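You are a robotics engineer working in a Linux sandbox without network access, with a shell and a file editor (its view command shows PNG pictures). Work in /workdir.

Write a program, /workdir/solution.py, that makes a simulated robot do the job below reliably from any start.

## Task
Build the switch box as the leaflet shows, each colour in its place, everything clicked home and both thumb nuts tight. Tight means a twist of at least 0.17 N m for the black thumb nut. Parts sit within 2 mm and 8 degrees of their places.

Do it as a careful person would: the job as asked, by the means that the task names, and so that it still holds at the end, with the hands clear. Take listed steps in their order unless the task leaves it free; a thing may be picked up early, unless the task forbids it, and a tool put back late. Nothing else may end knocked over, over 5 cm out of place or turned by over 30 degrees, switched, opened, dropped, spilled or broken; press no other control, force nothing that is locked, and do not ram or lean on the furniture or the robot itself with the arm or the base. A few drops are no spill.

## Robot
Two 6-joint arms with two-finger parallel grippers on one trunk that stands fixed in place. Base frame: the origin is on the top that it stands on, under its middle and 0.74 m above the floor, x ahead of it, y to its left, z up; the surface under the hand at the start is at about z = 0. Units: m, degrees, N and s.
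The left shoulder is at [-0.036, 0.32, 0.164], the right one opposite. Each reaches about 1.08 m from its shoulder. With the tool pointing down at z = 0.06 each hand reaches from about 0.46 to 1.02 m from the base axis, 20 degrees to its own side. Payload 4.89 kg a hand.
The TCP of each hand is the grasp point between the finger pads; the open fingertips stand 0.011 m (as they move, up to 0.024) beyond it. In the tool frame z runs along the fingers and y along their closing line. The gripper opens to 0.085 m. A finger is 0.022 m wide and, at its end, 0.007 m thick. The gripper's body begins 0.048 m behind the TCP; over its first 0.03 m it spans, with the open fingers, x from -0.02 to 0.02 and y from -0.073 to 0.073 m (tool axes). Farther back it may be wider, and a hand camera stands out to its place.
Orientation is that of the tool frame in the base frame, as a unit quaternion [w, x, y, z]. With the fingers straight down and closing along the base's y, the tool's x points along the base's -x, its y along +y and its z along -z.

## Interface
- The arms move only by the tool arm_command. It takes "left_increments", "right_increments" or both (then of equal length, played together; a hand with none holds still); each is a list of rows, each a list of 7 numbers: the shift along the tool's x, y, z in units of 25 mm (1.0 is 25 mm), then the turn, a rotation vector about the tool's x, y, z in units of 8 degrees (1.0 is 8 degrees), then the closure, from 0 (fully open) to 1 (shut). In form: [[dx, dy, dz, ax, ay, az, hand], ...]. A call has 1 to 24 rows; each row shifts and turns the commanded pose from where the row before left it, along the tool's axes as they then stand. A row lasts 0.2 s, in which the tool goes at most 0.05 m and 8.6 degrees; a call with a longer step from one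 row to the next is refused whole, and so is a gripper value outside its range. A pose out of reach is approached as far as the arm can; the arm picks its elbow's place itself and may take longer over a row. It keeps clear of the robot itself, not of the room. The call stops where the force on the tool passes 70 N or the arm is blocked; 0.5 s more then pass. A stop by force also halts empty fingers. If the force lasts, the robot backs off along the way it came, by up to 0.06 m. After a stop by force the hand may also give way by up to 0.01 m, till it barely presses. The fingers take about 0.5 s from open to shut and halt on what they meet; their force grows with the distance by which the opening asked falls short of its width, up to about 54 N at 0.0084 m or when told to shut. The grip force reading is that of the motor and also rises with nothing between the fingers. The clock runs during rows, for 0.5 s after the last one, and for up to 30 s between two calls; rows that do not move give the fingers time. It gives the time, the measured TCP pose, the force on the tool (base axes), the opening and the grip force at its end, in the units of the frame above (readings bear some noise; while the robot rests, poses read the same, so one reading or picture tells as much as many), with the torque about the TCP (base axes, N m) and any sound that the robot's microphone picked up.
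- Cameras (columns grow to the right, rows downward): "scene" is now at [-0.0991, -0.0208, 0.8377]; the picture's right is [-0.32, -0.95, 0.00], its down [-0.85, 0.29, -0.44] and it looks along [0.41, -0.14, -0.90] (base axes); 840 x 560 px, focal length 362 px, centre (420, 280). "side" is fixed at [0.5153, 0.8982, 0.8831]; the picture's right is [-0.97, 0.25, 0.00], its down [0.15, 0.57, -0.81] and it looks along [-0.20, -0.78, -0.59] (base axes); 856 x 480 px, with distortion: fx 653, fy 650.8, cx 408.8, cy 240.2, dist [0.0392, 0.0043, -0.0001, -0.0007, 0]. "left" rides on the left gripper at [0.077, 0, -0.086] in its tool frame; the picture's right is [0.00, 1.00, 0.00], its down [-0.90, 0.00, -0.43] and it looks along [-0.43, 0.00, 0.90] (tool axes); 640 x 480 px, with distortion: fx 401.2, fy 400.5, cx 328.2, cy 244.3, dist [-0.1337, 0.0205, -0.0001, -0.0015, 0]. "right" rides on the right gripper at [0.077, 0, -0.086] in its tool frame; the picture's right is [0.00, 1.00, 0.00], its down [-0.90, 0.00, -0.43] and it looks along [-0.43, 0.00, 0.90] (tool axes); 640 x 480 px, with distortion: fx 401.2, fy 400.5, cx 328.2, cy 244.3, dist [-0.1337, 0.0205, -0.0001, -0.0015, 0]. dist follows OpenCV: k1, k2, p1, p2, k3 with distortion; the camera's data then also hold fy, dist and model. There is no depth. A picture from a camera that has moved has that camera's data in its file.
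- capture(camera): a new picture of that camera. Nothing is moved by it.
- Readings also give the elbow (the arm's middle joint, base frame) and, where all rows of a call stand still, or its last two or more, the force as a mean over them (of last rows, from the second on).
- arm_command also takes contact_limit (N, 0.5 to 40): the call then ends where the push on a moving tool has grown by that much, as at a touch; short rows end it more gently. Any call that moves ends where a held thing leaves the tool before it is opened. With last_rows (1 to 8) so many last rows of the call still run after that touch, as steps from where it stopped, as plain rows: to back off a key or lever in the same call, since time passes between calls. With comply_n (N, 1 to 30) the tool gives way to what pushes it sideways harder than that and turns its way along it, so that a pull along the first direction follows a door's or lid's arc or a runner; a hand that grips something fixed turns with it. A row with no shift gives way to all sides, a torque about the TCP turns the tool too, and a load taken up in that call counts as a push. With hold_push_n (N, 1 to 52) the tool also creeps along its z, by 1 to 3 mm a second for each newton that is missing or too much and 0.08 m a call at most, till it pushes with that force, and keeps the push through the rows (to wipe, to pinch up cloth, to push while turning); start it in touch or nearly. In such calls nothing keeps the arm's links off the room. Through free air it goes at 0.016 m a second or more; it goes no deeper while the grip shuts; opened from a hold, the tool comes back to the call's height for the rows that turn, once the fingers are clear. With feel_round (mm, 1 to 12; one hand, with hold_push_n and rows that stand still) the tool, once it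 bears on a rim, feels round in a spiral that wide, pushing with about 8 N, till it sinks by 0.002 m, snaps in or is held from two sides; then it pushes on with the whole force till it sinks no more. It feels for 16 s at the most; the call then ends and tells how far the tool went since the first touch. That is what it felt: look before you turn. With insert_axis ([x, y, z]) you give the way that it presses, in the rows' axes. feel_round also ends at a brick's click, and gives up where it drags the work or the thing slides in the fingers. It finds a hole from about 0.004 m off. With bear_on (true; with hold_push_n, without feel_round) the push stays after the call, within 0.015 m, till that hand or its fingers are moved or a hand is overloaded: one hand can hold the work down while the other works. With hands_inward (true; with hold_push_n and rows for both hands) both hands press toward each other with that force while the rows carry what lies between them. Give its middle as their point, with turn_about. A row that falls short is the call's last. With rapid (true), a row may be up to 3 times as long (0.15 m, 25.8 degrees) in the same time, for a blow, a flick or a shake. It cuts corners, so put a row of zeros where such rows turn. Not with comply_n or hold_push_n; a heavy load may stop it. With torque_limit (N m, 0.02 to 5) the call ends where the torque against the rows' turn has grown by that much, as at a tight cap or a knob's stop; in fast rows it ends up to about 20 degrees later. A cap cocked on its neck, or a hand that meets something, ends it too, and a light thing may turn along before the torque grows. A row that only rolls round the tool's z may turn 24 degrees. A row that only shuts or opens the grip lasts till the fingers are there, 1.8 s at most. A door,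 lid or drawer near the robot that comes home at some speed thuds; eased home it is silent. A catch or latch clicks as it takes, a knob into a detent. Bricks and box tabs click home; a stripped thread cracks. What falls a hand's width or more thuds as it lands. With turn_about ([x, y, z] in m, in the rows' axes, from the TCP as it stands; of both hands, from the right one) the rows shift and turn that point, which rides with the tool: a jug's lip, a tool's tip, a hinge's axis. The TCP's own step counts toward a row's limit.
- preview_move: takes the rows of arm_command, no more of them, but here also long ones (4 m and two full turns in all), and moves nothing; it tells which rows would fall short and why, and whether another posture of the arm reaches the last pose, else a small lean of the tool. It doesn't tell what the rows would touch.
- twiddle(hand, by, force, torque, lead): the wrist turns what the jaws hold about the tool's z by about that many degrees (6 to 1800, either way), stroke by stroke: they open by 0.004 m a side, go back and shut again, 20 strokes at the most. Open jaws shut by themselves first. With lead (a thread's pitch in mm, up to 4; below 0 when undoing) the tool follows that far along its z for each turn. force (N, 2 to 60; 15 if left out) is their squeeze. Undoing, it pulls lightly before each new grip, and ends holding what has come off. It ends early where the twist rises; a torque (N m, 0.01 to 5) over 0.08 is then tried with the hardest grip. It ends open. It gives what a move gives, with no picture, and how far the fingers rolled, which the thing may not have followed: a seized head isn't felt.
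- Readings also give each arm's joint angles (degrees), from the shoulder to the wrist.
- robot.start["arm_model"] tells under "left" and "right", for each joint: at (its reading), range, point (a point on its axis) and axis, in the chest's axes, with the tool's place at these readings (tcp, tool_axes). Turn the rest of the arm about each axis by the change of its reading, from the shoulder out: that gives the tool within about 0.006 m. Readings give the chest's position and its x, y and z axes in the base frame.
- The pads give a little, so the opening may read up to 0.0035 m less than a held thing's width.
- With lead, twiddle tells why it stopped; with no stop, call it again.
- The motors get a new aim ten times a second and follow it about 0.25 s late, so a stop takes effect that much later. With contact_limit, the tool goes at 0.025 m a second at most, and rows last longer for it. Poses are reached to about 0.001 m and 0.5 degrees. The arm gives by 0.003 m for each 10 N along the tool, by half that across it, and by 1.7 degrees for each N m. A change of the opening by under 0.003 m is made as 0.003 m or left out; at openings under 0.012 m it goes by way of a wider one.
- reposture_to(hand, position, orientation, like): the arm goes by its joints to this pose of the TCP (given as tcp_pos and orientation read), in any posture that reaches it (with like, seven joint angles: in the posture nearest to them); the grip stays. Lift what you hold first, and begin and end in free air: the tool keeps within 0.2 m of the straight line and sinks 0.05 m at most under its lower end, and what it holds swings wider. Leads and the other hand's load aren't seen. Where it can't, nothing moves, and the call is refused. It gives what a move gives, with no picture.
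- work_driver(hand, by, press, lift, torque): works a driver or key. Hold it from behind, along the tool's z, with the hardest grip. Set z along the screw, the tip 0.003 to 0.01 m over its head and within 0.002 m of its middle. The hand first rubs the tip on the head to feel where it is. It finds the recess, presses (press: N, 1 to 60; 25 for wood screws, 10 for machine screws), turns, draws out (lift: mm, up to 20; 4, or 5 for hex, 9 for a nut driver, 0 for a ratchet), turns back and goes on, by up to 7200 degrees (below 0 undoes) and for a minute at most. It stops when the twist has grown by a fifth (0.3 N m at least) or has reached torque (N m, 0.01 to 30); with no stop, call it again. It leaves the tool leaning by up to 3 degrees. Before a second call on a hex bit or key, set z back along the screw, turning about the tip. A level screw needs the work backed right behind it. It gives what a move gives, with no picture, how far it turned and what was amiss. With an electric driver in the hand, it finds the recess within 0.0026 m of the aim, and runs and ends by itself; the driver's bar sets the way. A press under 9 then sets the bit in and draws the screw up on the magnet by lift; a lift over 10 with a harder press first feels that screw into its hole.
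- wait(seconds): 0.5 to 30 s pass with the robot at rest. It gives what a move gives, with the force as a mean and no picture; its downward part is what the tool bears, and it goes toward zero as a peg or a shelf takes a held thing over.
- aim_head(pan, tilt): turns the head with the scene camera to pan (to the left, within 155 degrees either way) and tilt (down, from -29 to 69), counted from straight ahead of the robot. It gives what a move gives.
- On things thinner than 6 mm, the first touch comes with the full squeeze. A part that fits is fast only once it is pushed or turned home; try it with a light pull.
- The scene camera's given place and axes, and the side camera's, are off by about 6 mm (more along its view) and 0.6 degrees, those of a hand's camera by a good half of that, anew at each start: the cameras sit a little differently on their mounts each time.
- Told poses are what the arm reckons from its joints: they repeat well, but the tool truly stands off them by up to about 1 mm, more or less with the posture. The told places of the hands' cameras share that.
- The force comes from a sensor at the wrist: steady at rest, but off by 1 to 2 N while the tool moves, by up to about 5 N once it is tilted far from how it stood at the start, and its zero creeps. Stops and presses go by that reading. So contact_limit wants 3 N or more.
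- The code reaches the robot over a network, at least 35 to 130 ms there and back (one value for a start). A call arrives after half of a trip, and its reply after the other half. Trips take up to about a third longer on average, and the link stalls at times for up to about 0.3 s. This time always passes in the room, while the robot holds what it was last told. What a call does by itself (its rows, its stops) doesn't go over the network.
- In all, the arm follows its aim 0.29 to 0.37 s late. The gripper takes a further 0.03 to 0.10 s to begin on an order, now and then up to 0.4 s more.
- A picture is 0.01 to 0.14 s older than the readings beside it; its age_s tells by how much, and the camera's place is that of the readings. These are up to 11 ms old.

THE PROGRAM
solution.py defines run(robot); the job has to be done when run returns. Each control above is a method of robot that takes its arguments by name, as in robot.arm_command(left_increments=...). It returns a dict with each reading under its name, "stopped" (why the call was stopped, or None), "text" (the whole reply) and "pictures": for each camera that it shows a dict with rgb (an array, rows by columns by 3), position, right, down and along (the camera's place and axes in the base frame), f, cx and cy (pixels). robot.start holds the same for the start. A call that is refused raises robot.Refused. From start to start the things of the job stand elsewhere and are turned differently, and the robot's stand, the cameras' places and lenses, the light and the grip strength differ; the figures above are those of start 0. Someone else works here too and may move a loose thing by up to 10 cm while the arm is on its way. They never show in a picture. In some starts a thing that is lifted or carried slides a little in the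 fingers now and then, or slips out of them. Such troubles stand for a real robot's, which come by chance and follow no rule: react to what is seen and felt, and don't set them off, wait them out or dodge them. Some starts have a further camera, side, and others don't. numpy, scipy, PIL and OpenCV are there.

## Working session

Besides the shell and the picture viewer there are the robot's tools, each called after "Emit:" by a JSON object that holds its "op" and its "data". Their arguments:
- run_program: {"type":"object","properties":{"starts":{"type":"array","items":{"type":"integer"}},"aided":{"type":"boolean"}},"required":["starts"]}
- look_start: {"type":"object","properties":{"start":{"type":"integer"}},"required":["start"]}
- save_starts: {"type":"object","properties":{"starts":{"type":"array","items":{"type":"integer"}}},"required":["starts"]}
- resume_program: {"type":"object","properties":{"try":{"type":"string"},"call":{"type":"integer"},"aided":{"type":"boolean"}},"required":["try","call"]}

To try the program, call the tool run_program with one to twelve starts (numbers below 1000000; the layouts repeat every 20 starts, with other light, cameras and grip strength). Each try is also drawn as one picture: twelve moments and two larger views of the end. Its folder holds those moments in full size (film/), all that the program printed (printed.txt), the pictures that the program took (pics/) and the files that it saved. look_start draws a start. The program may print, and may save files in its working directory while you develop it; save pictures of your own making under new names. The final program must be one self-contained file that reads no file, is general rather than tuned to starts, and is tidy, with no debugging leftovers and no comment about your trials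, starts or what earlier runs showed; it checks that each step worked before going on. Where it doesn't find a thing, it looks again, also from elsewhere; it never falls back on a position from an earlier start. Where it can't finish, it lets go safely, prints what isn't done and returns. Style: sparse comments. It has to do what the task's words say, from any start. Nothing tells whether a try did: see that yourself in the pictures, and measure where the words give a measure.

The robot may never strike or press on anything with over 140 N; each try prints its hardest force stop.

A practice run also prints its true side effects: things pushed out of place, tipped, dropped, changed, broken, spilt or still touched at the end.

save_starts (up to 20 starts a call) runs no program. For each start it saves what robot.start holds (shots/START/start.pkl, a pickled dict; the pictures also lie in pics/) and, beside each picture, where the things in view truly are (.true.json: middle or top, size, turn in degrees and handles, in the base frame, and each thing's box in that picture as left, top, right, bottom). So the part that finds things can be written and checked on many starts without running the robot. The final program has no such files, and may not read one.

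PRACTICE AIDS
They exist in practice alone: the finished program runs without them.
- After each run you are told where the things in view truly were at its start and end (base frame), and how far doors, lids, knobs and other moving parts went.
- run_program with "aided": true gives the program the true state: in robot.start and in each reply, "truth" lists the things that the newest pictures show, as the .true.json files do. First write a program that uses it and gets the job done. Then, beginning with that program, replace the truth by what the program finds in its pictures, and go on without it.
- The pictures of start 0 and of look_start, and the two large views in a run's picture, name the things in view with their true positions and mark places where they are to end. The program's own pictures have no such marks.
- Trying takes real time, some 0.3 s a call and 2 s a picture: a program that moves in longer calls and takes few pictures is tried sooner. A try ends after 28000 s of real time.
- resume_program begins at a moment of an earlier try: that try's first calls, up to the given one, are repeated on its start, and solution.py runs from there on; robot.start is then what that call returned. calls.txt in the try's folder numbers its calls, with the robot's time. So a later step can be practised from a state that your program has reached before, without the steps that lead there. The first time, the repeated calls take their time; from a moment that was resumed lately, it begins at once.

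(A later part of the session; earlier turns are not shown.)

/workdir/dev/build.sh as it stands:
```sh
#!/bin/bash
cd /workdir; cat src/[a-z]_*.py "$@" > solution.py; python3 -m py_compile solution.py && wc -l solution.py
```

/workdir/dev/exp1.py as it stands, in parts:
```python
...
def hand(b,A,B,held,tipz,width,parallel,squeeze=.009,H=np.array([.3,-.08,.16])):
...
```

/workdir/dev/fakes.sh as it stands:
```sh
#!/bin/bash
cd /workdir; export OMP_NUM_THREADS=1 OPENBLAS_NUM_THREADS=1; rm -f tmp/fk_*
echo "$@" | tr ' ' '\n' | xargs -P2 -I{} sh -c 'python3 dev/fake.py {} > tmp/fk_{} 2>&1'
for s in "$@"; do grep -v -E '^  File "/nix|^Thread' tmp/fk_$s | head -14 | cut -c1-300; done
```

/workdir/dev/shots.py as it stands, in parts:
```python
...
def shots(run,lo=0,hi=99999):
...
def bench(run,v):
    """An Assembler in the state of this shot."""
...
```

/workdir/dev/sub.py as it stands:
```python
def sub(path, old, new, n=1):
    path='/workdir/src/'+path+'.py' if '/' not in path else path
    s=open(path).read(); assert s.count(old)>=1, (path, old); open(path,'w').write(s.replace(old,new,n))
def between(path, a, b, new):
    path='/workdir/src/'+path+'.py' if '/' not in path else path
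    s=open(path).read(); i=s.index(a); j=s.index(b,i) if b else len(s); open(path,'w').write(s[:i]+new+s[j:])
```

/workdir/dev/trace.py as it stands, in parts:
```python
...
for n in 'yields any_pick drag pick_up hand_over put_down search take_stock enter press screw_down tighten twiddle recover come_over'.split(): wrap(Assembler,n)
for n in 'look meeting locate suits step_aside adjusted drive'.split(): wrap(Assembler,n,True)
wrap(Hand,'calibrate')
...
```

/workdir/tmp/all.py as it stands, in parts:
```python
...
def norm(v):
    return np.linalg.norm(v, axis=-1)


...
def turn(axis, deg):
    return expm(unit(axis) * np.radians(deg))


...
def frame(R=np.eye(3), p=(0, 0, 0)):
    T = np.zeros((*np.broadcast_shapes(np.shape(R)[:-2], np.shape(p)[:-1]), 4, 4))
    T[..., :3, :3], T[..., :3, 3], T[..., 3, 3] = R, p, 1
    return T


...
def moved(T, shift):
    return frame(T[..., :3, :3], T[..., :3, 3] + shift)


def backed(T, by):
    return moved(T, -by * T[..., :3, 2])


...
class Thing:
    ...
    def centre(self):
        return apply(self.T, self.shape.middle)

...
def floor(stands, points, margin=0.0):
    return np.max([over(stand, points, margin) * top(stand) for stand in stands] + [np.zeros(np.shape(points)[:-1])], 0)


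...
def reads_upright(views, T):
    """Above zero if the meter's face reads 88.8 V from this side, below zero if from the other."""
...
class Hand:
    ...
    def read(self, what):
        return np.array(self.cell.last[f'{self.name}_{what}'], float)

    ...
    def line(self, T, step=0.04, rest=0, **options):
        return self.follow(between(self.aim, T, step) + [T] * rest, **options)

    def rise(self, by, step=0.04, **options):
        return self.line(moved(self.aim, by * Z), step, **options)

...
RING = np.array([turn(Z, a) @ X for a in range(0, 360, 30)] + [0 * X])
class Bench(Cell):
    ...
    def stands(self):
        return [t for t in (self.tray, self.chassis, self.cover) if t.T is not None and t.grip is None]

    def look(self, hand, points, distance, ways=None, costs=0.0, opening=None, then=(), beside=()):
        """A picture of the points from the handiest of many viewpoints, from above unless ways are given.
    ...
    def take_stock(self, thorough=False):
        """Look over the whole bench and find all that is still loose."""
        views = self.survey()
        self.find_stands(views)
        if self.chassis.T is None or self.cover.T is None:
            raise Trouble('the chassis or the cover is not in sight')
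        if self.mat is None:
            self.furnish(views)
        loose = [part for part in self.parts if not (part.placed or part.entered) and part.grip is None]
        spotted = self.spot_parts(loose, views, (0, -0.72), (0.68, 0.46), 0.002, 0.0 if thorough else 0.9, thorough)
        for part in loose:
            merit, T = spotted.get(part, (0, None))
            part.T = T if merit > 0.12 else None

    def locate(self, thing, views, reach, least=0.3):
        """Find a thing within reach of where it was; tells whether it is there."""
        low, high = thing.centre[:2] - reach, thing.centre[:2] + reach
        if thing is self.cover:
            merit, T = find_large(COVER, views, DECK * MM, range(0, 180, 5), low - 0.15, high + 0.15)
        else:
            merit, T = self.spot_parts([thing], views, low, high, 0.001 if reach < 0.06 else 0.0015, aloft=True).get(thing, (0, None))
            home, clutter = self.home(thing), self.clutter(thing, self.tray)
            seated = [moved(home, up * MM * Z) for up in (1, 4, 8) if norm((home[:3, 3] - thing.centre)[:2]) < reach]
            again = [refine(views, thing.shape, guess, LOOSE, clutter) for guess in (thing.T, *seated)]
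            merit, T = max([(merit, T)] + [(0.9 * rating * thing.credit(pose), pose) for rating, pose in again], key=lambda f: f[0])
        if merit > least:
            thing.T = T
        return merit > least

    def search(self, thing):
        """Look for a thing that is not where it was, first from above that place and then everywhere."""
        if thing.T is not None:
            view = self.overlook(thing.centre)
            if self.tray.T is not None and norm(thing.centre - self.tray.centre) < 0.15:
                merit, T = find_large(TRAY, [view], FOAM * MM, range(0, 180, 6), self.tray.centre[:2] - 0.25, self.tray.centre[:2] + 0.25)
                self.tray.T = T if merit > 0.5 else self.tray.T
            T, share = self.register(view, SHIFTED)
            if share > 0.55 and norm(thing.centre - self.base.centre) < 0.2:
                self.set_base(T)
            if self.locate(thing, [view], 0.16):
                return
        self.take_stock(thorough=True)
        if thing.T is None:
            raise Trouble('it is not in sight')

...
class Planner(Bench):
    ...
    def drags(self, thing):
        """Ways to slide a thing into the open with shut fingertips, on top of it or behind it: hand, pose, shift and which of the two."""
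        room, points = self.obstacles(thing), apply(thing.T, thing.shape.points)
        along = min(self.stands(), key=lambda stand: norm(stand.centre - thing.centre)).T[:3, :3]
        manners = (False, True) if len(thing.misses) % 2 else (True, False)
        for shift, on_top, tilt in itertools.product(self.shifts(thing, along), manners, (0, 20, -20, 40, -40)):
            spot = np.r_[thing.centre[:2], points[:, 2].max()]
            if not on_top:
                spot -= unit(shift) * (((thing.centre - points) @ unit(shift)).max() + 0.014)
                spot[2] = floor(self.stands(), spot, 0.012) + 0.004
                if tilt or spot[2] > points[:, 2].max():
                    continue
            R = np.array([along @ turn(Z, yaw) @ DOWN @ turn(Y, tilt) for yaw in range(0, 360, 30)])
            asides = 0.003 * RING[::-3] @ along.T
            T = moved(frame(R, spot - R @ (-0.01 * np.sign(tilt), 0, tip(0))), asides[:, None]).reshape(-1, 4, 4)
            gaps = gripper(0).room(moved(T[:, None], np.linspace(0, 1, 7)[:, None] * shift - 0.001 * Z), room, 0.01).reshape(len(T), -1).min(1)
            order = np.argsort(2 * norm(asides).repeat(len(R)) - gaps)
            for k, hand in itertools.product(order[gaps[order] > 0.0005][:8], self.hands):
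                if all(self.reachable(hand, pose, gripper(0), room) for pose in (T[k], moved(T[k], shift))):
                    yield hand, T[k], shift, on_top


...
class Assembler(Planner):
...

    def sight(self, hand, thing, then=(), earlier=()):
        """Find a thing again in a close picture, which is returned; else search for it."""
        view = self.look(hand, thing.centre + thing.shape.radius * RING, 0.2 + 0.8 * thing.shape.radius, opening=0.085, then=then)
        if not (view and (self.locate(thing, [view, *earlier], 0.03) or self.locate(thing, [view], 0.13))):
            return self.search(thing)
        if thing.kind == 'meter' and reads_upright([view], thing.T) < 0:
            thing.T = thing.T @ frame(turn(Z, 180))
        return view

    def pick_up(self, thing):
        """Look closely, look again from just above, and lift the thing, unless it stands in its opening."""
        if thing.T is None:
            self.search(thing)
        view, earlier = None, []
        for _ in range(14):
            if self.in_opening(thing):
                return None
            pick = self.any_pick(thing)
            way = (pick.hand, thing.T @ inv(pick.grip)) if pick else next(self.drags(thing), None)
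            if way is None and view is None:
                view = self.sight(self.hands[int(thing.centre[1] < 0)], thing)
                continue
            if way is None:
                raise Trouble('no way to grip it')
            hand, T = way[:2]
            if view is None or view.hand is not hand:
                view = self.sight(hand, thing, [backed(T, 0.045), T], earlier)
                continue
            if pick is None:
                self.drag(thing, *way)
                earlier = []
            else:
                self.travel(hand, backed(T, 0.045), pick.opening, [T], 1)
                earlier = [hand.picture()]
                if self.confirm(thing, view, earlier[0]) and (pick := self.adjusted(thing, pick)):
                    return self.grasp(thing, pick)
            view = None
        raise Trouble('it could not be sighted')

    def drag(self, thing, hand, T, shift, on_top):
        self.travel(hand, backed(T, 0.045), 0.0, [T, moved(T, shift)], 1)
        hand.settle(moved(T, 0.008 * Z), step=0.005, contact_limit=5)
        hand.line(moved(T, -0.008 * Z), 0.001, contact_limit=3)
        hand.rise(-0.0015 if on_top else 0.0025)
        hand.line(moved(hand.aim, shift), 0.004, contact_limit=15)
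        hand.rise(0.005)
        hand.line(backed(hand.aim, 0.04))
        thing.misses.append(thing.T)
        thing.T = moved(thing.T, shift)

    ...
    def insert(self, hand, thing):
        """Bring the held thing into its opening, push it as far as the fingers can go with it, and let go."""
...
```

View /workdir/tmp/m.png

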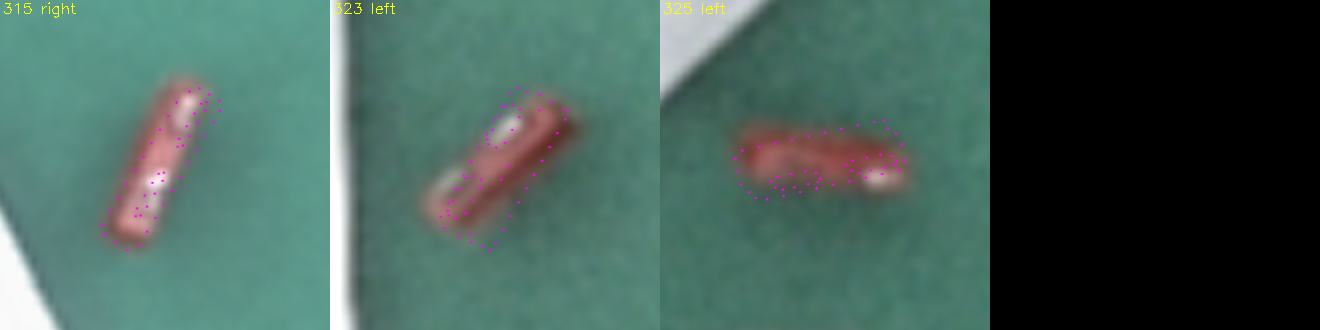

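```bash
cd /workdir; export OMP_NUM_THREADS=1 OPENBLAS_NUM_THREADS=1; cat > tmp/e.py <<'E'
import sys; sys.path.insert(0,'dev')
from sub import *
between('i_job',"    def sight(self, hand, thing","    def pick_up(","")
sub('i_job',"view = self.sight(self.hands[int(thing.centre[1] < 0)], thing)","view = self.sight(self.hands[int(thing.centre[1] < 0)], thing) or self.search(thing)")
sub('i_job',"view = self.sight(hand, thing, [backed(T, 0.045), T], earlier)","view = self.sight(hand, thing, [backed(T, 0.045), T], earlier) or self.search(thing)")
sub('g_bench',"    def search(self, thing):",'''    def sight(self, hand, thing, then=(), earlier=()):
        """A close picture in which a thing is found again, or None."""
        view = self.look(hand, thing.centre + thing.shape.radius * RING, 0.2 + 0.8 * thing.shape.radius, opening=0.085, then=then)
        least = 0.3 if self.setbacks < 3 else 0.2
        if not (view and (self.locate(thing, [view, *earlier], 0.03, least) or self.locate(thing, [view], 0.13, least))):
            return None
        if thing.kind == 'meter' and reads_upright([view], thing.T) < 0:
            thing.T = thing.T @ frame(turn(Z, 180))
        return view

    def search(self, thing):''')
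sub('g_bench',"""            if self.locate(thing, [view], 0.16):
                return
""","""            if self.locate(thing, [view], 0.16, 0.04) and self.sight(view.hand, thing):
                return
""")
sub('g_bench',"def locate(self, thing, views, reach, least=0.3):","def locate(self, thing, views, reach, least):")
sub('g_bench',"part.T = T if merit > 0.12 else None","part.T = T if merit > (0.03 if thorough else 0.12) else None")
sub('h_grasp',"spot[2] = floor(self.stands(), spot, 0.012) + 0.004","spot[2] = max(floor(self.stands(), spot, 0.012) + 0.003, thing.centre[2] - 0.002)")
sub('i_job',"""        hand.line(moved(T, -0.008 * Z), 0.001, contact_limit=3)
        hand.rise(-0.0015 if on_top else 0.0025)
""","""        if hand.line(moved(T, -0.008 * on_top * Z), 0.001, contact_limit=3):
            hand.rise(-0.0015 if on_top else 0.0025)
""")
E
python3 tmp/e.py; cat > tmp/t.py <<'E'
exec(open('dev/shots.py').read())
vs={v.call:v for v in shots('030_start48',113,330)}
for c in (115,209):
  v=vs[c]; b=bench('030_start48',v); t=b.by['red fuse']; b.locate(t,[v],.03,.3); t.misses.append(t.T)
  for k,d in enumerate(itertools.islice(b.drags(t),400)):
    if not d[3]: print(k,d[1][:3,3]*1e3,d[2]*1e3); break
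v=shots('024_start45',1612,1700); print([x.call for x in v])
for x in v[:3]:
  b=bench('024_start45',x)
  for t in b.parts[-4:]:
    if not t.placed and norm(t.centre[:2]-(.2635,-.0214))<.03: print(t.name,b.locate(t,[x],.03,.3),t.centre*1e3,t.T[2,:3])
E
python3 tmp/t.py 2>&1 | tail -12; dev/fakes.sh 5 8 9 10 12 14 16 18
```

```text
57 [263.69  95.72  35.02] [ 1.49 49.98 -0.18]
0 [264.79  94.72  35.16] [ 1.51 49.98 -0.05]
[1612, 1615, 1617, 1626, 1635, 1644, 1653, 1662, 1665, 1667, 1676, 1685, 1688, 1690, 1699]
yellow lamp True [263.48 -21.47   6.02] [ 0.99 -0.    0.1 ]
yellow lamp True [264.39 -21.13   6.06] [ 0.99 -0.    0.1 ]
yellow lamp True [263.73 -21.35   4.77] [0.97 0.26 0.05]
5 clock 719 shots 146 cpu 73 | r0.H r0.H l15.h.PUT.l0.H l0.H r1.H r0 l0 r0 r24 r0.H r0.H l0.H r0.H l0.H r0.H DRAG75.l0.H l0.H
8 clock 765 shots 149 cpu 66 | l0.H r0.H r0.H r0.H l0.H r0 r27 r0 r0 r0n.h.PUT.r0.H l0.H l15.H r0.H r0.H DRAG75.l0.H l0.h.PUT.l0.H l0.H
9 clock 717 shots 140 cpu 70 | l0.H r0.H r0.H l1 r1.H r0 r0 r0 r0 l0.H l0.H.noviewS r15.H l0.H l0.H r0.H DRAG50.l0.H r0.H
10 clock 764 shots 140 cpu 122 | l0.H r0.H l0.H r0.TROUBLE brown fuse no clear way[ 0.26 -0.08  0.  ] l0.H r0 r0.h.PUT.r0 l0 l1 l0.H.noviewS r0.H l0.H r0.H r0.H l0.H r0.H DRAG50.l0.H
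12 clock 812 shots 147 cpu 96 | l0.H l0.H r0.H l15.h.PUT.l0.H.noviewS r1.H l0 l0 l0 r0 l0.H r0.H DRAG75.l0.H r0.H l0.H r0.H l0.H DRAG50.l0.H
14 clock 778 shots 145 cpu 65 | l0.H r0.H.noviewS DRAG25.l0n.H r0.H DRAG25.l0.H r0 l0 l0 l0 l0.H r0.H l0n.H r0.H l0.H DRAG50.l0.H r0.H l0.H
16 clock 768 shots 147 cpu 64 | r0.H r0.H r0.H l0.H r0.H r0 r0 l0 l0 l0.H DRAG75.l0.H r0.H DRAG25.r0.H r0.H l0.H r0.H l0n.h.PUT.l0.H
18 clock 755 shots 143 cpu 119 | l0.H.noviewS l0.H.noviewS l0.H.noviewS r0.H l0.H.noviewS l0 r0.noviewS.noviewS r0.noviewS r1 l0.H l15.H l0.H r0.H DRAG50.l0.H r0.H r0.H r0.H
```

```bash
cd /workdir; sed -i "s/for n in 'look meeting locate suits/for n in 'sight look meeting locate suits/" dev/trace.py; dev/build.sh dev/trace.py; cp solution.py tmp/sol031.py; rm -rf tmp/src031; cp -r src tmp/src031
```

```text
2201 solution.py
```

Emit:
{"op": "run_program", "data": {"starts": [65,68,69,70,72,73,74,75,76,78]}}

```text
start 65: the program ran to its end; ended at 1795 s after 1028 calls; force stops 0; side effects: none; picture: runs/031_start65/film.png
truly, at the start (base frame, m): steel chassis middle [0.402, 0.132, 0.036], turned -110.0 degrees; grey cover middle [0.254, 0.417, 0.028], turned -64.0 degrees; brown blade fuse middle [0.141, -0.152, 0.002], turned -168.0 degrees; red blade fuse middle [0.187, 0.14, 0.002], turned -72.0 degrees; blue blade fuse middle [0.443, -0.206, 0.002], turned 148.0 degrees; yellow blade fuse middle [0.107, -0.049, 0.002], turned -1.0 degrees; plug-in relay middle [0.097, 0.075, 0.008], turned 1.0 degrees; black thumb nut middle [0.308, -0.287, 0.008], turned 87.0 degrees; black thumb nut middle [0.287, -0.053, 0.021], turned 177.0 degrees; panel voltmeter middle [0.399, -0.038, 0.019], turned 5.0 degrees; red rocker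 switch middle [0.254, 0.112, 0.007], turned 114.0 degrees; green rocker switch middle [0.369, -0.295, 0.007], turned 80.0 degrees; yellow rocker switch middle [0.204, -0.329, 0.007], turned -94.0 degrees; blue rocker switch middle [0.164, -0.069, 0.007], turned 140.0 degrees; red pilot lamp middle [0.151, 0.088, 0.006], turned -131.0 degrees; green pilot lamp middle [0.505, -0.222, 0.006], turned 180.0 degrees
truly, at the end (base frame, m): steel chassis middle [0.401, 0.133, 0.036], turned -110.0 degrees; grey cover middle [0.402, 0.133, 0.033], turned -110.0 degrees; brown blade fuse middle [0.38, 0.075, 0.017], turned -110.0 degrees; red blade fuse middle [0.396, 0.12, 0.017], turned -110.0 degrees; blue blade fuse middle [0.404, 0.142, 0.017], turned -110.0 degrees; yellow blade fuse middle [0.388, 0.097, 0.017], turned -110.0 degrees; plug-in relay middle [0.419, 0.182, 0.023], turned -110.0 degrees; black thumb nut middle [0.435, 0.224, 0.069], turned -20.0 degrees; black thumb nut middle [0.368, 0.042, 0.069], turned -46.0 degrees; panel voltmeter middle [0.42, 0.182, 0.055], turned -110.0 degrees; red rocker switch middle [0.395, 0.14, 0.055], turned -110.0 degrees; green rocker switch middle [0.386, 0.118, 0.055], turned -110.0 degrees; yellow rocker switch middle [0.378, 0.095, 0.055], turned -110.0 degrees; blue rocker switch middle [0.37, 0.073, 0.055], turned -110.0 degrees; red pilot lamp middle [0.419, 0.131, 0.058], turned 166.0 degrees; green pilot lamp middle [0.411, 0.109, 0.058], turned -23.0 degrees
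yellow fuse: it slipped out of the fingers
cover: it slipped out of the fingers
cover: it slipped out of the fingers
yellow rocker: it slipped out of the fingers
The switch box is built.

start 68: the program ran to its end; ended at 3593 s after 1471 calls; force stops 0; side effects: none; picture: runs/031_start68/film.png
truly, at the start (base frame, m): steel chassis middle [0.235, 0.114, 0.036], turned 178.0 degrees; grey cover middle [0.35, 0.325, 0.028], turned -161.0 degrees; brown blade fuse middle [0.14, -0.072, 0.002], turned -71.0 degrees; red blade fuse middle [0.434, 0.067, 0.002], turned -111.0 degrees; blue blade fuse middle [0.331, -0.353, 0.002], turned -79.0 degrees; yellow blade fuse middle [0.247, 0.208, 0.002], turned 57.0 degrees; plug-in relay middle [0.345, -0.02, 0.008], turned -33.0 degrees; black thumb nut middle [0.202, -0.007, 0.008], turned -7.0 degrees; black thumb nut middle [0.245, -0.073, 0.01], turned -129.0 degrees; panel voltmeter middle [0.466, -0.008, 0.011], turned 137.0 degrees; red rocker switch middle [0.329, 0.039, 0.007], turned 174.0 degrees; green rocker switch middle [0.176, -0.293, 0.007], turned -7.0 degrees; yellow rocker switch middle [0.24, -0.236, 0.01], turned 177.0 degrees; blue rocker switch middle [0.276, 0.019, 0.007], turned -7.0 degrees; red pilot lamp middle [0.31, 0.178, 0.006], turned 136.0 degrees; green pilot lamp middle [0.086, -0.047, 0.006], turned -134.0 degrees
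truly, at the end (base frame, m): steel chassis middle [0.22, 0.109, 0.036], turned -180.0 degrees; grey cover middle [0.219, 0.108, 0.033], turned -180.0 degrees; brown blade fuse middle [0.158, 0.108, 0.017], turned -180.0 degrees; red blade fuse middle [0.206, 0.108, 0.017], turned -180.0 degrees; blue blade fuse middle [0.23, 0.108, 0.017], turned -180.0 degrees; yellow blade fuse middle [0.182, 0.108, 0.017], turned -180.0 degrees; plug-in relay middle [0.272, 0.109, 0.023], turned -180.0 degrees; black thumb nut middle [0.317, 0.109, 0.069], turned 64.0 degrees; black thumb nut middle [0.123, 0.108, 0.069], turned -70.0 degrees; panel voltmeter middle [0.271, 0.108, 0.055], turned 180.0 degrees; red rocker switch middle [0.223, 0.117, 0.055], turned -179.0 degrees; green rocker switch middle [0.199, 0.117, 0.055], turned -179.0 degrees; yellow rocker switch middle [0.175, 0.117, 0.055], turned 179.0 degrees; blue rocker switch middle [0.151, 0.117, 0.055], turned -180.0 degrees; red pilot lamp middle [0.223, 0.091, 0.058], turned 173.0 degrees; green pilot lamp middle [0.199, 0.091, 0.058], turned -71.0 degrees
red fuse: it is not home
second nut: it is not home
second nut: it is not home
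second nut: it is not home
second nut: it is not home
second nut: it is not home
second nut: it is not home
The switch box is built.

start 69: the program ran to its end; ended at 1804 s after 850 calls; force stops 0; side effects: none; picture: runs/031_start69/film.png
truly, at the start (base frame, m): steel chassis middle [0.262, 0.068, 0.036], turned 34.0 degrees; grey cover middle [0.279, 0.43, 0.028], turned -91.0 degrees; brown blade fuse middle [0.369, -0.053, 0.016], turned -178.0 degrees; red blade fuse middle [0.211, -0.059, 0.002], turned 24.0 degrees; blue blade fuse middle [0.484, -0.069, 0.002], turned 2.0 degrees; yellow blade fuse middle [0.446, -0.195, 0.002], turned 24.0 degrees; plug-in relay middle [0.138, -0.064, 0.008], turned -152.0 degrees; black thumb nut middle [0.213, -0.098, 0.008], turned 12.0 degrees; black thumb nut middle [0.387, -0.277, 0.008], turned -100.0 degrees; panel voltmeter middle [0.428, -0.095, 0.011], turned 143.0 degrees; red rocker switch middle [0.195, -0.179, 0.007], turned 101.0 degrees; green rocker switch middle [0.325, -0.285, 0.007], turned -141.0 degrees; yellow rocker switch middle [0.411, 0.084, 0.007], turned 86.0 degrees; blue rocker switch middle [0.381, 0.199, 0.007], turned -81.0 degrees; red pilot lamp middle [0.515, -0.123, 0.006], turned 125.0 degrees; green pilot lamp middle [0.257, 0.273, 0.006], turned 33.0 degrees
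truly, at the end (base frame, m): steel chassis middle [0.261, 0.067, 0.036], turned 35.0 degrees; grey cover middle [0.261, 0.067, 0.033], turned 35.0 degrees; brown blade fuse middle [0.312, 0.102, 0.017], turned -145.0 degrees; red blade fuse middle [0.273, 0.075, 0.017], turned 35.0 degrees; blue blade fuse middle [0.253, 0.061, 0.017], turned 35.0 degrees; yellow blade fuse middle [0.293, 0.088, 0.017], turned 35.0 degrees; plug-in relay middle [0.219, 0.037, 0.024], turned 35.0 degrees; black thumb nut middle [0.341, 0.122, 0.069], turned -1.0 degrees; black thumb nut middle [0.182, 0.011, 0.069], turned -27.0 degrees; panel voltmeter middle [0.218, 0.037, 0.055], turned 35.0 degrees; red rocker switch middle [0.262, 0.057, 0.055], turned 35.0 degrees; green rocker switch middle [0.282, 0.071, 0.055], turned 34.0 degrees; yellow rocker switch middle [0.302, 0.085, 0.055], turned 36.0 degrees; blue rocker switch middle [0.322, 0.098, 0.055], turned 35.0 degrees; red pilot lamp middle [0.568, -0.212, 0.006], turned 174.0 degrees; green pilot lamp middle [0.257, 0.273, 0.006], turned 33.0 degrees
yellow fuse: it slipped out of the fingers
brown fuse: it slipped out of the fingers
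blue rocker: it sits badly in the hand
red lamp: no way to grip it
red lamp: no way to grip it
red lamp: no way to grip it
red lamp: no way to grip it
red lamp: no way to grip it
red lamp: no way to grip it
red lamp: no way to grip it
red lamp: no way to grip it
red lamp: no way to grip it
red lamp: no way to grip it
red lamp: no way to grip it
red lamp: no way to grip it
red lamp: no way to grip it
red lamp: no way to grip it
Not done: red lamp, green lamp, yellow lamp, blue lamp

start 70: the program ran to its end; ended at 1608 s after 904 calls; force stops 0; side effects: none; picture: runs/031_start70/film.png
truly, at the start (base frame, m): steel chassis middle [0.399, 0.019, 0.036], turned -96.0 degrees; grey cover middle [0.199, 0.184, 0.028], turned 154.0 degrees; brown blade fuse middle [0.257, -0.078, 0.002], turned 108.0 degrees; red blade fuse middle [0.328, 0.019, 0.002], turned 24.0 degrees; blue blade fuse middle [0.093, -0.151, 0.002], turned -88.0 degrees; yellow blade fuse middle [0.306, -0.375, 0.002], turned -136.0 degrees; plug-in relay middle [0.212, -0.422, 0.008], turned 148.0 degrees; black thumb nut middle [0.209, -0.346, 0.008], turned 135.0 degrees; black thumb nut middle [0.402, -0.201, 0.008], turned 82.0 degrees; panel voltmeter middle [0.417, -0.312, 0.011], turned 165.0 degrees; red rocker switch middle [0.433, -0.373, 0.007], turned 22.0 degrees; green rocker switch middle [0.473, -0.124, 0.007], turned 163.0 degrees; yellow rocker switch middle [0.141, -0.194, 0.007], turned 164.0 degrees; blue rocker switch middle [0.317, -0.092, 0.007], turned 124.0 degrees; red pilot lamp middle [0.516, -0.237, 0.006], turned -7.0 degrees; green pilot lamp middle [0.251, 0.064, 0.006], turned -161.0 degrees
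truly, at the end (base frame, m): steel chassis middle [0.396, 0.012, 0.036], turned -95.0 degrees; grey cover middle [0.397, 0.012, 0.033], turned -95.0 degrees; brown blade fuse middle [0.391, -0.049, 0.017], turned -95.0 degrees; red blade fuse middle [0.395, -0.002, 0.017], turned -95.0 degrees; plug-in relay middle [0.401, 0.064, 0.023], turned -95.0 degrees; black thumb nut middle [0.404, 0.109, 0.069], turned -131.0 degrees; black thumb nut middle [0.388, -0.084, 0.069], turned 80.0 degrees; panel voltmeter middle [0.401, 0.064, 0.055], turned -95.0 degrees; red rocker switch middle [0.388, 0.017, 0.055], turned -95.0 degrees; green rocker switch middle [0.386, -0.007, 0.055], turned -95.0 degrees; yellow rocker switch middle [0.384, -0.031, 0.055], turned -95.0 degrees; blue rocker switch middle [0.382, -0.055, 0.055], turned -95.0 degrees; red pilot lamp middle [0.414, 0.015, 0.058], turned 180.0 degrees; green pilot lamp middle [0.412, -0.009, 0.058], turned 161.0 degrees; yellow pilot lamp middle [0.41, -0.033, 0.058], turned -85.0 degrees; blue pilot lamp middle [0.408, -0.057, 0.058], turned -106.0 degrees
brown fuse: no clear way
relay: the grip missed
relay: the grip missed
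first nut: the grip missed
The switch box is built.

start 72: the program ran to its end; ended at 1935 s after 1013 calls; force stops 0; side effects: none; picture: runs/031_start72/film.png
truly, at the start (base frame, m): steel chassis middle [0.187, 0.163, 0.036], turned -166.0 degrees; grey cover middle [0.382, 0.392, 0.028], turned -94.0 degrees; brown blade fuse middle [0.114, -0.04, 0.002], turned -20.0 degrees; red blade fuse middle [0.439, -0.124, 0.002], turned 117.0 degrees; blue blade fuse middle [0.445, 0.188, 0.002], turned -55.0 degrees; yellow blade fuse middle [0.435, -0.075, 0.002], turned 29.0 degrees; plug-in relay middle [0.418, 0.005, 0.008], turned 27.0 degrees; black thumb nut middle [0.259, -0.304, 0.008], turned -92.0 degrees; black thumb nut middle [0.202, -0.097, 0.008], turned 102.0 degrees; panel voltmeter middle [0.36, -0.137, 0.024], turned -105.0 degrees; red rocker switch middle [0.151, -0.132, 0.007], turned -94.0 degrees; green rocker switch middle [0.477, -0.195, 0.007], turned -46.0 degrees; yellow rocker switch middle [0.517, -0.258, 0.007], turned -80.0 degrees; blue rocker switch middle [0.35, 0.099, 0.007], turned 85.0 degrees; red pilot lamp middle [0.181, -0.233, 0.006], turned 110.0 degrees; green pilot lamp middle [0.478, -0.244, 0.006], turned -108.0 degrees
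truly, at the end (base frame, m): steel chassis middle [0.182, 0.161, 0.036], turned -165.0 degrees; grey cover middle [0.182, 0.161, 0.033], turned -165.0 degrees; brown blade fuse middle [0.122, 0.145, 0.017], turned -165.0 degrees; red blade fuse middle [0.168, 0.157, 0.017], turned -165.0 degrees; blue blade fuse middle [0.191, 0.164, 0.017], turned -165.0 degrees; yellow blade fuse middle [0.145, 0.151, 0.017], turned -165.0 degrees; plug-in relay middle [0.232, 0.174, 0.023], turned -165.0 degrees; black thumb nut middle [0.275, 0.186, 0.069], turned 35.0 degrees; black thumb nut middle [0.088, 0.136, 0.069], turned -40.0 degrees; panel voltmeter middle [0.232, 0.174, 0.055], turned -165.0 degrees; red rocker switch middle [0.183, 0.17, 0.055], turned -165.0 degrees; green rocker switch middle [0.16, 0.164, 0.055], turned -166.0 degrees; yellow rocker switch middle [0.137, 0.158, 0.055], turned -165.0 degrees; blue rocker switch middle [0.114, 0.152, 0.055], turned -165.0 degrees; red pilot lamp middle [0.19, 0.145, 0.058], turned -154.0 degrees; green pilot lamp middle [0.167, 0.139, 0.058], turned -172.0 degrees
brown fuse: it could not be sighted
blue rocker: no clear way
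The switch box is built.

start 73: the program ran to its end; ended at 1699 s after 1003 calls; force stops 0; side effects: none; picture: runs/031_start73/film.png
truly, at the start (base frame, m): steel chassis middle [0.195, 0.173, 0.036], turned -45.0 degrees; grey cover middle [0.358, 0.161, 0.028], turned -93.0 degrees; brown blade fuse middle [0.422, -0.012, 0.002], turned 16.0 degrees; red blade fuse middle [0.055, -0.067, 0.002], turned 95.0 degrees; blue blade fuse middle [0.375, -0.037, 0.002], turned -134.0 degrees; yellow blade fuse middle [0.105, 0.033, 0.002], turned -167.0 degrees; plug-in relay middle [0.161, -0.06, 0.008], turned 163.0 degrees; black thumb nut middle [0.276, -0.267, 0.008], turned -168.0 degrees; black thumb nut middle [0.394, -0.257, 0.008], turned -46.0 degrees; panel voltmeter middle [0.276, 0.005, 0.011], turned -135.0 degrees; red rocker switch middle [0.446, -0.126, 0.007], turned -33.0 degrees; green rocker switch middle [0.352, 0.021, 0.007], turned -97.0 degrees; yellow rocker switch middle [0.375, -0.193, 0.007], turned -67.0 degrees; blue rocker switch middle [0.055, -0.156, 0.007], turned 155.0 degrees; red pilot lamp middle [0.093, -0.023, 0.006], turned -42.0 degrees; green pilot lamp middle [0.509, -0.015, 0.006], turned -163.0 degrees
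truly, at the end (base frame, m): steel chassis middle [0.199, 0.172, 0.036], turned -45.0 degrees; grey cover middle [0.199, 0.172, 0.033], turned -45.0 degrees; brown blade fuse middle [0.243, 0.128, 0.017], turned -45.0 degrees; red blade fuse middle [0.209, 0.162, 0.017], turned -45.0 degrees; blue blade fuse middle [0.192, 0.179, 0.017], turned -45.0 degrees; yellow blade fuse middle [0.226, 0.145, 0.017], turned -45.0 degrees; plug-in relay middle [0.162, 0.209, 0.023], turned -45.0 degrees; black thumb nut middle [0.267, 0.103, 0.069], turned -126.0 degrees; black thumb nut middle [0.131, 0.241, 0.069], turned -63.0 degrees; panel voltmeter middle [0.163, 0.209, 0.055], turned -45.0 degrees; red rocker switch middle [0.19, 0.168, 0.055], turned -45.0 degrees; green rocker switch middle [0.207, 0.151, 0.055], turned -44.0 degrees; yellow rocker switch middle [0.224, 0.134, 0.055], turned -46.0 degrees; blue rocker switch middle [0.241, 0.117, 0.055], turned -46.0 degrees; red pilot lamp middle [0.209, 0.187, 0.058], turned -132.0 degrees; green pilot lamp middle [0.226, 0.17, 0.058], turned -126.0 degrees
blue fuse: out of reach
cover: it does not go down
cover: the box is not where it was
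cover: it does not go down
The switch box is built.

start 74: the program ran to its end; ended at 2514 s after 1548 calls; force stops 0; side effects: none; picture: runs/031_start74/film.png
truly, at the start (base frame, m): steel chassis middle [0.305, 0.14, 0.036], turned -90.0 degrees; grey cover middle [0.419, 0.279, 0.028], turned -70.0 degrees; brown blade fuse middle [0.446, 0.12, 0.002], turned -12.0 degrees; red blade fuse middle [0.202, 0.201, 0.002], turned -5.0 degrees; yellow blade fuse middle [0.402, -0.089, 0.002], turned 131.0 degrees; plug-in relay middle [0.333, -0.016, 0.008], turned -94.0 degrees; black thumb nut middle [0.199, -0.16, 0.008], turned -56.0 degrees; black thumb nut middle [0.219, 0.015, 0.008], turned 175.0 degrees; panel voltmeter middle [0.446, -0.03, 0.011], turned -78.0 degrees; red rocker switch middle [0.142, -0.075, 0.007], turned -5.0 degrees; green rocker switch middle [0.215, -0.109, 0.007], turned 102.0 degrees; yellow rocker switch middle [0.4, 0.067, 0.007], turned -135.0 degrees; blue rocker switch middle [0.397, 0.023, 0.007], turned 7.0 degrees; red pilot lamp middle [0.371, 0.122, 0.006], turned -172.0 degrees; green pilot lamp middle [0.293, -0.016, 0.006], turned 27.0 degrees; yellow pilot lamp middle [0.453, -0.136, 0.006], turned 117.0 degrees
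truly, at the end (base frame, m): steel chassis middle [0.305, 0.138, 0.036], turned -90.0 degrees; grey cover middle [0.419, 0.279, 0.028], turned -70.0 degrees; brown blade fuse middle [0.304, 0.076, 0.017], turned -90.0 degrees; red blade fuse middle [0.305, 0.124, 0.017], turned -90.0 degrees; blue blade fuse middle [0.305, 0.148, 0.017], turned -90.0 degrees; yellow blade fuse middle [0.304, 0.1, 0.017], turned 90.0 degrees; plug-in relay middle [0.346, -0.015, 0.008], turned -94.0 degrees; black thumb nut middle [0.199, -0.16, 0.008], turned -56.0 degrees; black thumb nut middle [0.219, 0.015, 0.008], turned 175.0 degrees; panel voltmeter middle [0.446, -0.03, 0.011], turned -78.0 degrees; red rocker switch middle [0.08, -0.055, 0.007], turned 5.0 degrees; green rocker switch middle [0.215, -0.109, 0.007], turned 102.0 degrees; yellow rocker switch middle [0.4, 0.067, 0.007], turned -135.0 degrees; blue rocker switch middle [0.404, 0.026, 0.007], turned 17.0 degrees; red pilot lamp middle [0.371, 0.122, 0.006], turned -172.0 degrees; green pilot lamp middle [0.293, -0.016, 0.006], turned 27.0 degrees
yellow fuse: it does not go in
yellow fuse: it does not go in
yellow fuse: it slipped out of the fingers
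brown fuse: it sits badly in the hand
brown fuse: it is not home
relay: it could not be sighted
relay: it could not be sighted
relay: the grip missed
relay: the grip missed
relay: the grip missed
relay: the grip missed
relay: the grip missed
relay: the grip missed
relay: the grip missed
relay: the grip missed
relay: the grip missed
relay: the grip missed
relay: the grip missed
relay: the grip missed
Not done: relay, cover, first nut, second nut, meter, red rocker, green rocker, yellow rocker, blue rocker, red lamp, green lamp, yellow lamp, blue lamp

start 75: the program ran to its end; ended at 1850 s after 1036 calls; force stops 0; side effects: none; picture: runs/031_start75/film.png
truly, at the start (base frame, m): steel chassis middle [0.305, 0.09, 0.036], turned -90.0 degrees; grey cover middle [0.274, 0.31, 0.028], turned -150.0 degrees; brown blade fuse middle [0.37, 0.039, 0.002], turned -104.0 degrees; red blade fuse middle [0.384, -0.002, 0.002], turned 173.0 degrees; blue blade fuse middle [0.233, -0.176, 0.002], turned 178.0 degrees; yellow blade fuse middle [0.387, -0.336, 0.002], turned -126.0 degrees; plug-in relay middle [0.194, -0.315, 0.008], turned -94.0 degrees; black thumb nut middle [0.31, -0.185, 0.021], turned -29.0 degrees; black thumb nut middle [0.425, -0.283, 0.008], turned -6.0 degrees; panel voltmeter middle [0.196, -0.171, 0.011], turned 82.0 degrees; red rocker switch middle [0.559, -0.148, 0.007], turned 24.0 degrees; green rocker switch middle [0.226, -0.387, 0.007], turned -98.0 degrees; yellow rocker switch middle [0.139, 0.065, 0.007], turned 13.0 degrees; blue rocker switch middle [0.478, -0.271, 0.007], turned -127.0 degrees; red pilot lamp middle [0.446, -0.07, 0.006], turned 27.0 degrees; green pilot lamp middle [0.22, 0.054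, 0.006], turned 95.0 degrees
truly, at the end (base frame, m): steel chassis middle [0.335, 0.05, 0.036], turned -99.0 degrees; grey cover middle [0.335, 0.05, 0.033], turned -99.0 degrees; brown blade fuse middle [0.325, -0.011, 0.018], turned -99.0 degrees; red blade fuse middle [0.333, 0.036, 0.017], turned -99.0 degrees; blue blade fuse middle [0.336, 0.06, 0.017], turned -99.0 degrees; yellow blade fuse middle [0.329, 0.013, 0.017], turned -99.0 degrees; plug-in relay middle [0.343, 0.102, 0.023], turned -99.0 degrees; black thumb nut middle [0.35, 0.146, 0.069], turned -124.0 degrees; black thumb nut middle [0.32, -0.046, 0.069], turned -103.0 degrees; panel voltmeter middle [0.343, 0.101, 0.055], turned -99.0 degrees; red rocker switch middle [0.327, 0.055, 0.055], turned -99.0 degrees; green rocker switch middle [0.323, 0.031, 0.055], turned -99.0 degrees; yellow rocker switch middle [0.319, 0.008, 0.055], turned -99.0 degrees; blue rocker switch middle [0.316, -0.016, 0.055], turned -99.0 degrees; red pilot lamp middle [0.352, 0.051, 0.058], turned 70.0 degrees; green pilot lamp middle [0.349, 0.027, 0.058], turned 92.0 degrees
second nut: it slipped out of the fingers
second nut: it slipped out of the fingers
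green rocker: it slipped out of the fingers
The switch box is built.

start 76: the program ran to its end; ended at 1578 s after 925 calls; force stops 0; side effects: none; picture: runs/031_start76/film.png
truly, at the start (base frame, m): steel chassis middle [0.305, 0.14, 0.036], turned -90.0 degrees; grey cover middle [0.273, 0.393, 0.028], turned 60.0 degrees; brown blade fuse middle [0.189, -0.263, 0.002], turned 119.0 degrees; red blade fuse middle [0.168, 0.151, 0.002], turned -165.0 degrees; blue blade fuse middle [0.524, -0.138, 0.002], turned -79.0 degrees; yellow blade fuse middle [0.187, 0.063, 0.002], turned 126.0 degrees; plug-in relay middle [0.456, -0.259, 0.008], turned -172.0 degrees; black thumb nut middle [0.277, -0.292, 0.008], turned 15.0 degrees; black thumb nut middle [0.356, -0.255, 0.008], turned 167.0 degrees; panel voltmeter middle [0.413, 0.011, 0.011], turned 166.0 degrees; red rocker switch middle [0.415, 0.203, 0.007], turned 54.0 degrees; green rocker switch middle [0.096, 0.005, 0.007], turned 89.0 degrees; yellow rocker switch middle [0.386, 0.067, 0.007], turned 30.0 degrees; blue rocker switch middle [0.244, 0.185, 0.007], turned -94.0 degrees; red pilot lamp middle [0.44, -0.096, 0.006], turned 113.0 degrees; green pilot lamp middle [0.181, -0.183, 0.006], turned -110.0 degrees
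truly, at the end (base frame, m): steel chassis middle [0.3, 0.136, 0.036], turned -90.0 degrees; grey cover middle [0.299, 0.136, 0.033], turned -90.0 degrees; brown blade fuse middle [0.3, 0.074, 0.017], turned -90.0 degrees; red blade fuse middle [0.3, 0.122, 0.017], turned -90.0 degrees; blue blade fuse middle [0.3, 0.146, 0.017], turned -90.0 degrees; yellow blade fuse middle [0.3, 0.098, 0.017], turned -90.0 degrees; plug-in relay middle [0.3, 0.188, 0.023], turned -90.0 degrees; black thumb nut middle [0.3, 0.233, 0.069], turned -97.0 degrees; black thumb nut middle [0.3, 0.039, 0.069], turned -96.0 degrees; panel voltmeter middle [0.3, 0.188, 0.055], turned -90.0 degrees; red rocker switch middle [0.29, 0.14, 0.055], turned -91.0 degrees; green rocker switch middle [0.29, 0.116, 0.055], turned -90.0 degrees; yellow rocker switch middle [0.29, 0.092, 0.055], turned -90.0 degrees; blue rocker switch middle [0.29, 0.068, 0.055], turned -90.0 degrees; red pilot lamp middle [0.316, 0.14, 0.058], turned -174.0 degrees; green pilot lamp middle [0.316, 0.116, 0.058], turned 79.0 degrees
blue fuse: it slipped out of the fingers
blue fuse: it is not home
The switch box is built.

start 78: the program ran to its end; ended at 1620 s after 886 calls; force stops 0; side effects: none; picture: runs/031_start78/film.png
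truly, at the start (base frame, m): steel chassis middle [0.276, 0.29, 0.036], turned -40.0 degrees; grey cover middle [0.281, 0.493, 0.028], turned 23.0 degrees; brown blade fuse middle [0.255, 0.081, 0.002], turned 45.0 degrees; red blade fuse middle [0.177, -0.142, 0.002], turned 23.0 degrees; blue blade fuse middle [0.332, 0.047, 0.002], turned 130.0 degrees; yellow blade fuse middle [0.451, -0.076, 0.002], turned 155.0 degrees; plug-in relay middle [0.236, 0.153, 0.008], turned 108.0 degrees; black thumb nut middle [0.187, 0.009, 0.008], turned 163.0 degrees; black thumb nut middle [0.366, -0.012, 0.008], turned 172.0 degrees; panel voltmeter middle [0.321, -0.079, 0.024], turned 98.0 degrees; red rocker switch middle [0.155, -0.268, 0.007], turned 58.0 degrees; green rocker switch middle [0.239, -0.044, 0.01], turned -175.0 degrees; yellow rocker switch middle [0.442, -0.19, 0.007], turned -27.0 degrees; blue rocker switch middle [0.395, 0.032, 0.007], turned -113.0 degrees; red pilot lamp middle [0.298, -0.248, 0.006], turned 9.0 degrees; green pilot lamp middle [0.397, 0.143, 0.006], turned 57.0 degrees
truly, at the end (base frame, m): steel chassis middle [0.277, 0.285, 0.036], turned -41.0 degrees; grey cover middle [0.277, 0.285, 0.033], turned -41.0 degrees; brown blade fuse middle [0.324, 0.244, 0.017], turned -41.0 degrees; red blade fuse middle [0.288, 0.276, 0.017], turned -41.0 degrees; blue blade fuse middle [0.269, 0.291, 0.017], turned -41.0 degrees; yellow blade fuse middle [0.306, 0.26, 0.017], turned -41.0 degrees; plug-in relay middle [0.238, 0.319, 0.023], turned -41.0 degrees; black thumb nut middle [0.204, 0.349, 0.069], turned -135.0 degrees; black thumb nut middle [0.351, 0.222, 0.069], turned 104.0 degrees; panel voltmeter middle [0.238,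 0.319, 0.055], turned -41.0 degrees; red rocker switch middle [0.268, 0.281, 0.055], turned -41.0 degrees; green rocker switch middle [0.287, 0.265, 0.055], turned -41.0 degrees; yellow rocker switch middle [0.305, 0.25, 0.055], turned -40.0 degrees; blue rocker switch middle [0.323, 0.234, 0.055], turned -41.0 degrees; red pilot lamp middle [0.285, 0.301, 0.058], turned 133.0 degrees; green pilot lamp middle [0.304, 0.285, 0.058], turned 46.0 degrees
The switch box is built.
```

```bash
cd /workdir; grep -n -E "=====|SETBACK" runs/031_start69/log.txt | sed -n '14,28p'; grep -n -A28 "===== red lamp" runs/031_start69/log.txt | cut -c1-200 | head -70
```

```text
230: 997.8 #452 ===== red rocker [ 194. -180.    7.]
253:1079.5 #503 ===== green rocker [ 325. -286.    7.]
278:1155.1 #552 ===== yellow rocker [412.  82.   7.]
302:1231.6 #604 ===== blue rocker [382. 198.   7.]
317:1270.7 #629 SETBACK blue rocker it sits badly in the hand
319:1270.7 #629 ===== blue rocker [382. 197.   8.]
341:1325.1 #670 ===== red lamp [ 515. -123.    6.]
348:1330.4 #672 SETBACK red lamp no way to grip it
354:1343.5 #677 ===== red lamp [ 568. -213.    6.]
359:1350.8 #679 SETBACK red lamp no way to grip it
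365:1361.9 #684 ===== red lamp [ 568. -213.    6.]
370:1369.2 #686 SETBACK red lamp no way to grip it
376:1381.0 #691 ===== red lamp [ 568. -213.    6.]
381:1388.7 #693 SETBACK red lamp no way to grip it
385:1445.9 #725 ===== red lamp [ 571. -213.    6.]
341:1325.1 #670 ===== red lamp [ 515. -123.    6.]
342-1325.1 #670  any_pick red lamp -> pick right w9.5 o20.5 tilt0 p[-12.8   0.   21.1] cpu 0.1
343-1330.4 #672    spot rlamp 0.00
344-1330.4 #672   locate red lamp -> False cpu 0.3
345-1330.4 #672    spot rlamp 0.39
346-1330.4 #672  any_pick red lamp -> None cpu 0.5
347-1330.4 #672 pick_up red lamp TROUBLE no way to grip it
348-1330.4 #672 SETBACK red lamp no way to grip it
349-1340.7 #675   register 0.85 [-1.93 -3.76 -0.07 -0.    0.01 -0.21]
350-1340.7 #675    spot rlamp 0.31
351-1343.5 #677     spot rlamp 0.40
352-1343.5 #677  search red lamp -> None cpu 1.1
353-1343.5 #677 recover red lamp -> None cpu 1.1
354:1343.5 #677 ===== red lamp [ 568. -213.    6.]
355-1343.5 #677  any_pick red lamp -> None cpu 0.5
356-1350.8 #679    spot rlamp 0.39
357-1350.8 #679  any_pick red lamp -> None cpu 0.5
358-1350.8 #679 pick_up red lamp TROUBLE no way to grip it
359-1350.8 #679 SETBACK red lamp no way to grip it
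360-1359.3 #682   register 0.97 [-0.   -0.94 -0.02 -0.    0.   -0.13]
361-1359.3 #682    spot rlamp 0.33
362-1361.9 #684     spot rlamp 0.37
363-1361.9 #684  search red lamp -> None cpu 1.1
364-1361.9 #684 recover red lamp -> None cpu 1.1
365:1361.9 #684 ===== red lamp [ 568. -213.    6.]
366-1361.9 #684  any_pick red lamp -> None cpu 0.5
367-1369.2 #686    spot rlamp 0.40
368-1369.2 #686  any_pick red lamp -> None cpu 0.5
369-1369.2 #686 pick_up red lamp TROUBLE no way to grip it
370-1369.2 #686 SETBACK red lamp no way to grip it
371-1378.4 #689   register 0.96 [-0.01  0.06  0.11 -0.06  0.   -0.1 ]
372-1378.4 #689    spot rlamp 0.29
373-1381.0 #691     spot rlamp 0.45
374-1381.0 #691  search red lamp -> None cpu 1.2
375-1381.0 #691 recover red lamp -> None cpu 1.2
376:1381.0 #691 ===== red lamp [ 568. -213.    6.]
377-1381.0 #691  any_pick red lamp -> None cpu 0.6
378-1388.7 #693    spot rlamp 0.40
379-1388.7 #693  any_pick red lamp -> None cpu 0.6
380-1388.7 #693 pick_up red lamp TROUBLE no way to grip it
381-1388.7 #693 SETBACK red lamp no way to grip it
382-1445.9 #725   spot rlamp 0.14 glamp 0.27 ylamp 0.34 blamp 0.35
383-1445.9 #725  take_stock -> None cpu 12.4
384-1445.9 #725 recover red lamp -> None cpu 12.4
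385:1445.9 #725 ===== red lamp [ 571. -213.    6.]
386-1445.9 #725  any_pick red lamp -> None cpu 0.7
387-1465.1 #727    spot rlamp 0.26
388-1465.1 #727  any_pick red lamp -> None cpu 0.6
389-1465.1 #727 pick_up red lamp TROUBLE no way to grip it
390-1465.1 #727 SETBACK red lamp no way to grip it
391-1475.0 #730   register 0.93 [-5.26 -1.74  0.03 -0.    0.02 -0.19]
392-1475.0 #730    spot rlamp 0.31
393-1478.2 #732     spot rlamp 0.41
394-1478.2 #732  search red lamp -> None cpu 1.3
395-1478.2 #732 recover red lamp -> None cpu 1.3
396:1478.2 #732 ===== red lamp [ 568. -213.    6.]
397-1478.2 #732  any_pick red lamp -> None cpu 0.5
398-1485.9 #734    spot rlamp 0.38
399-1485.9 #734  any_pick red lamp -> None cpu 0.6
400-1485.9 #734 pick_up red lamp TROUBLE no way to grip it
401-1485.9 #734 SETBACK red lamp no way to grip it
402-1496.0 #737   register 0.00 [-0.  0. -0. -0.  0.  0.]
403-1496.0 #737    spot rlamp 0.26
404-1499.0 #739     spot rlamp 0.44
405-1499.0 #739  search red lamp -> None cpu 1.2
406-1499.0 #739 recover red lamp -> None cpu 1.2
407:1499.0 #739 ===== red lamp [ 568. -213.    6.]
408-1499.0 #739  any_pick red lamp -> None cpu 0.5
409-1507.2 #741    spot rlamp 0.41
410-1507.2 #741  any_pick red lamp -> None cpu 0.6
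```

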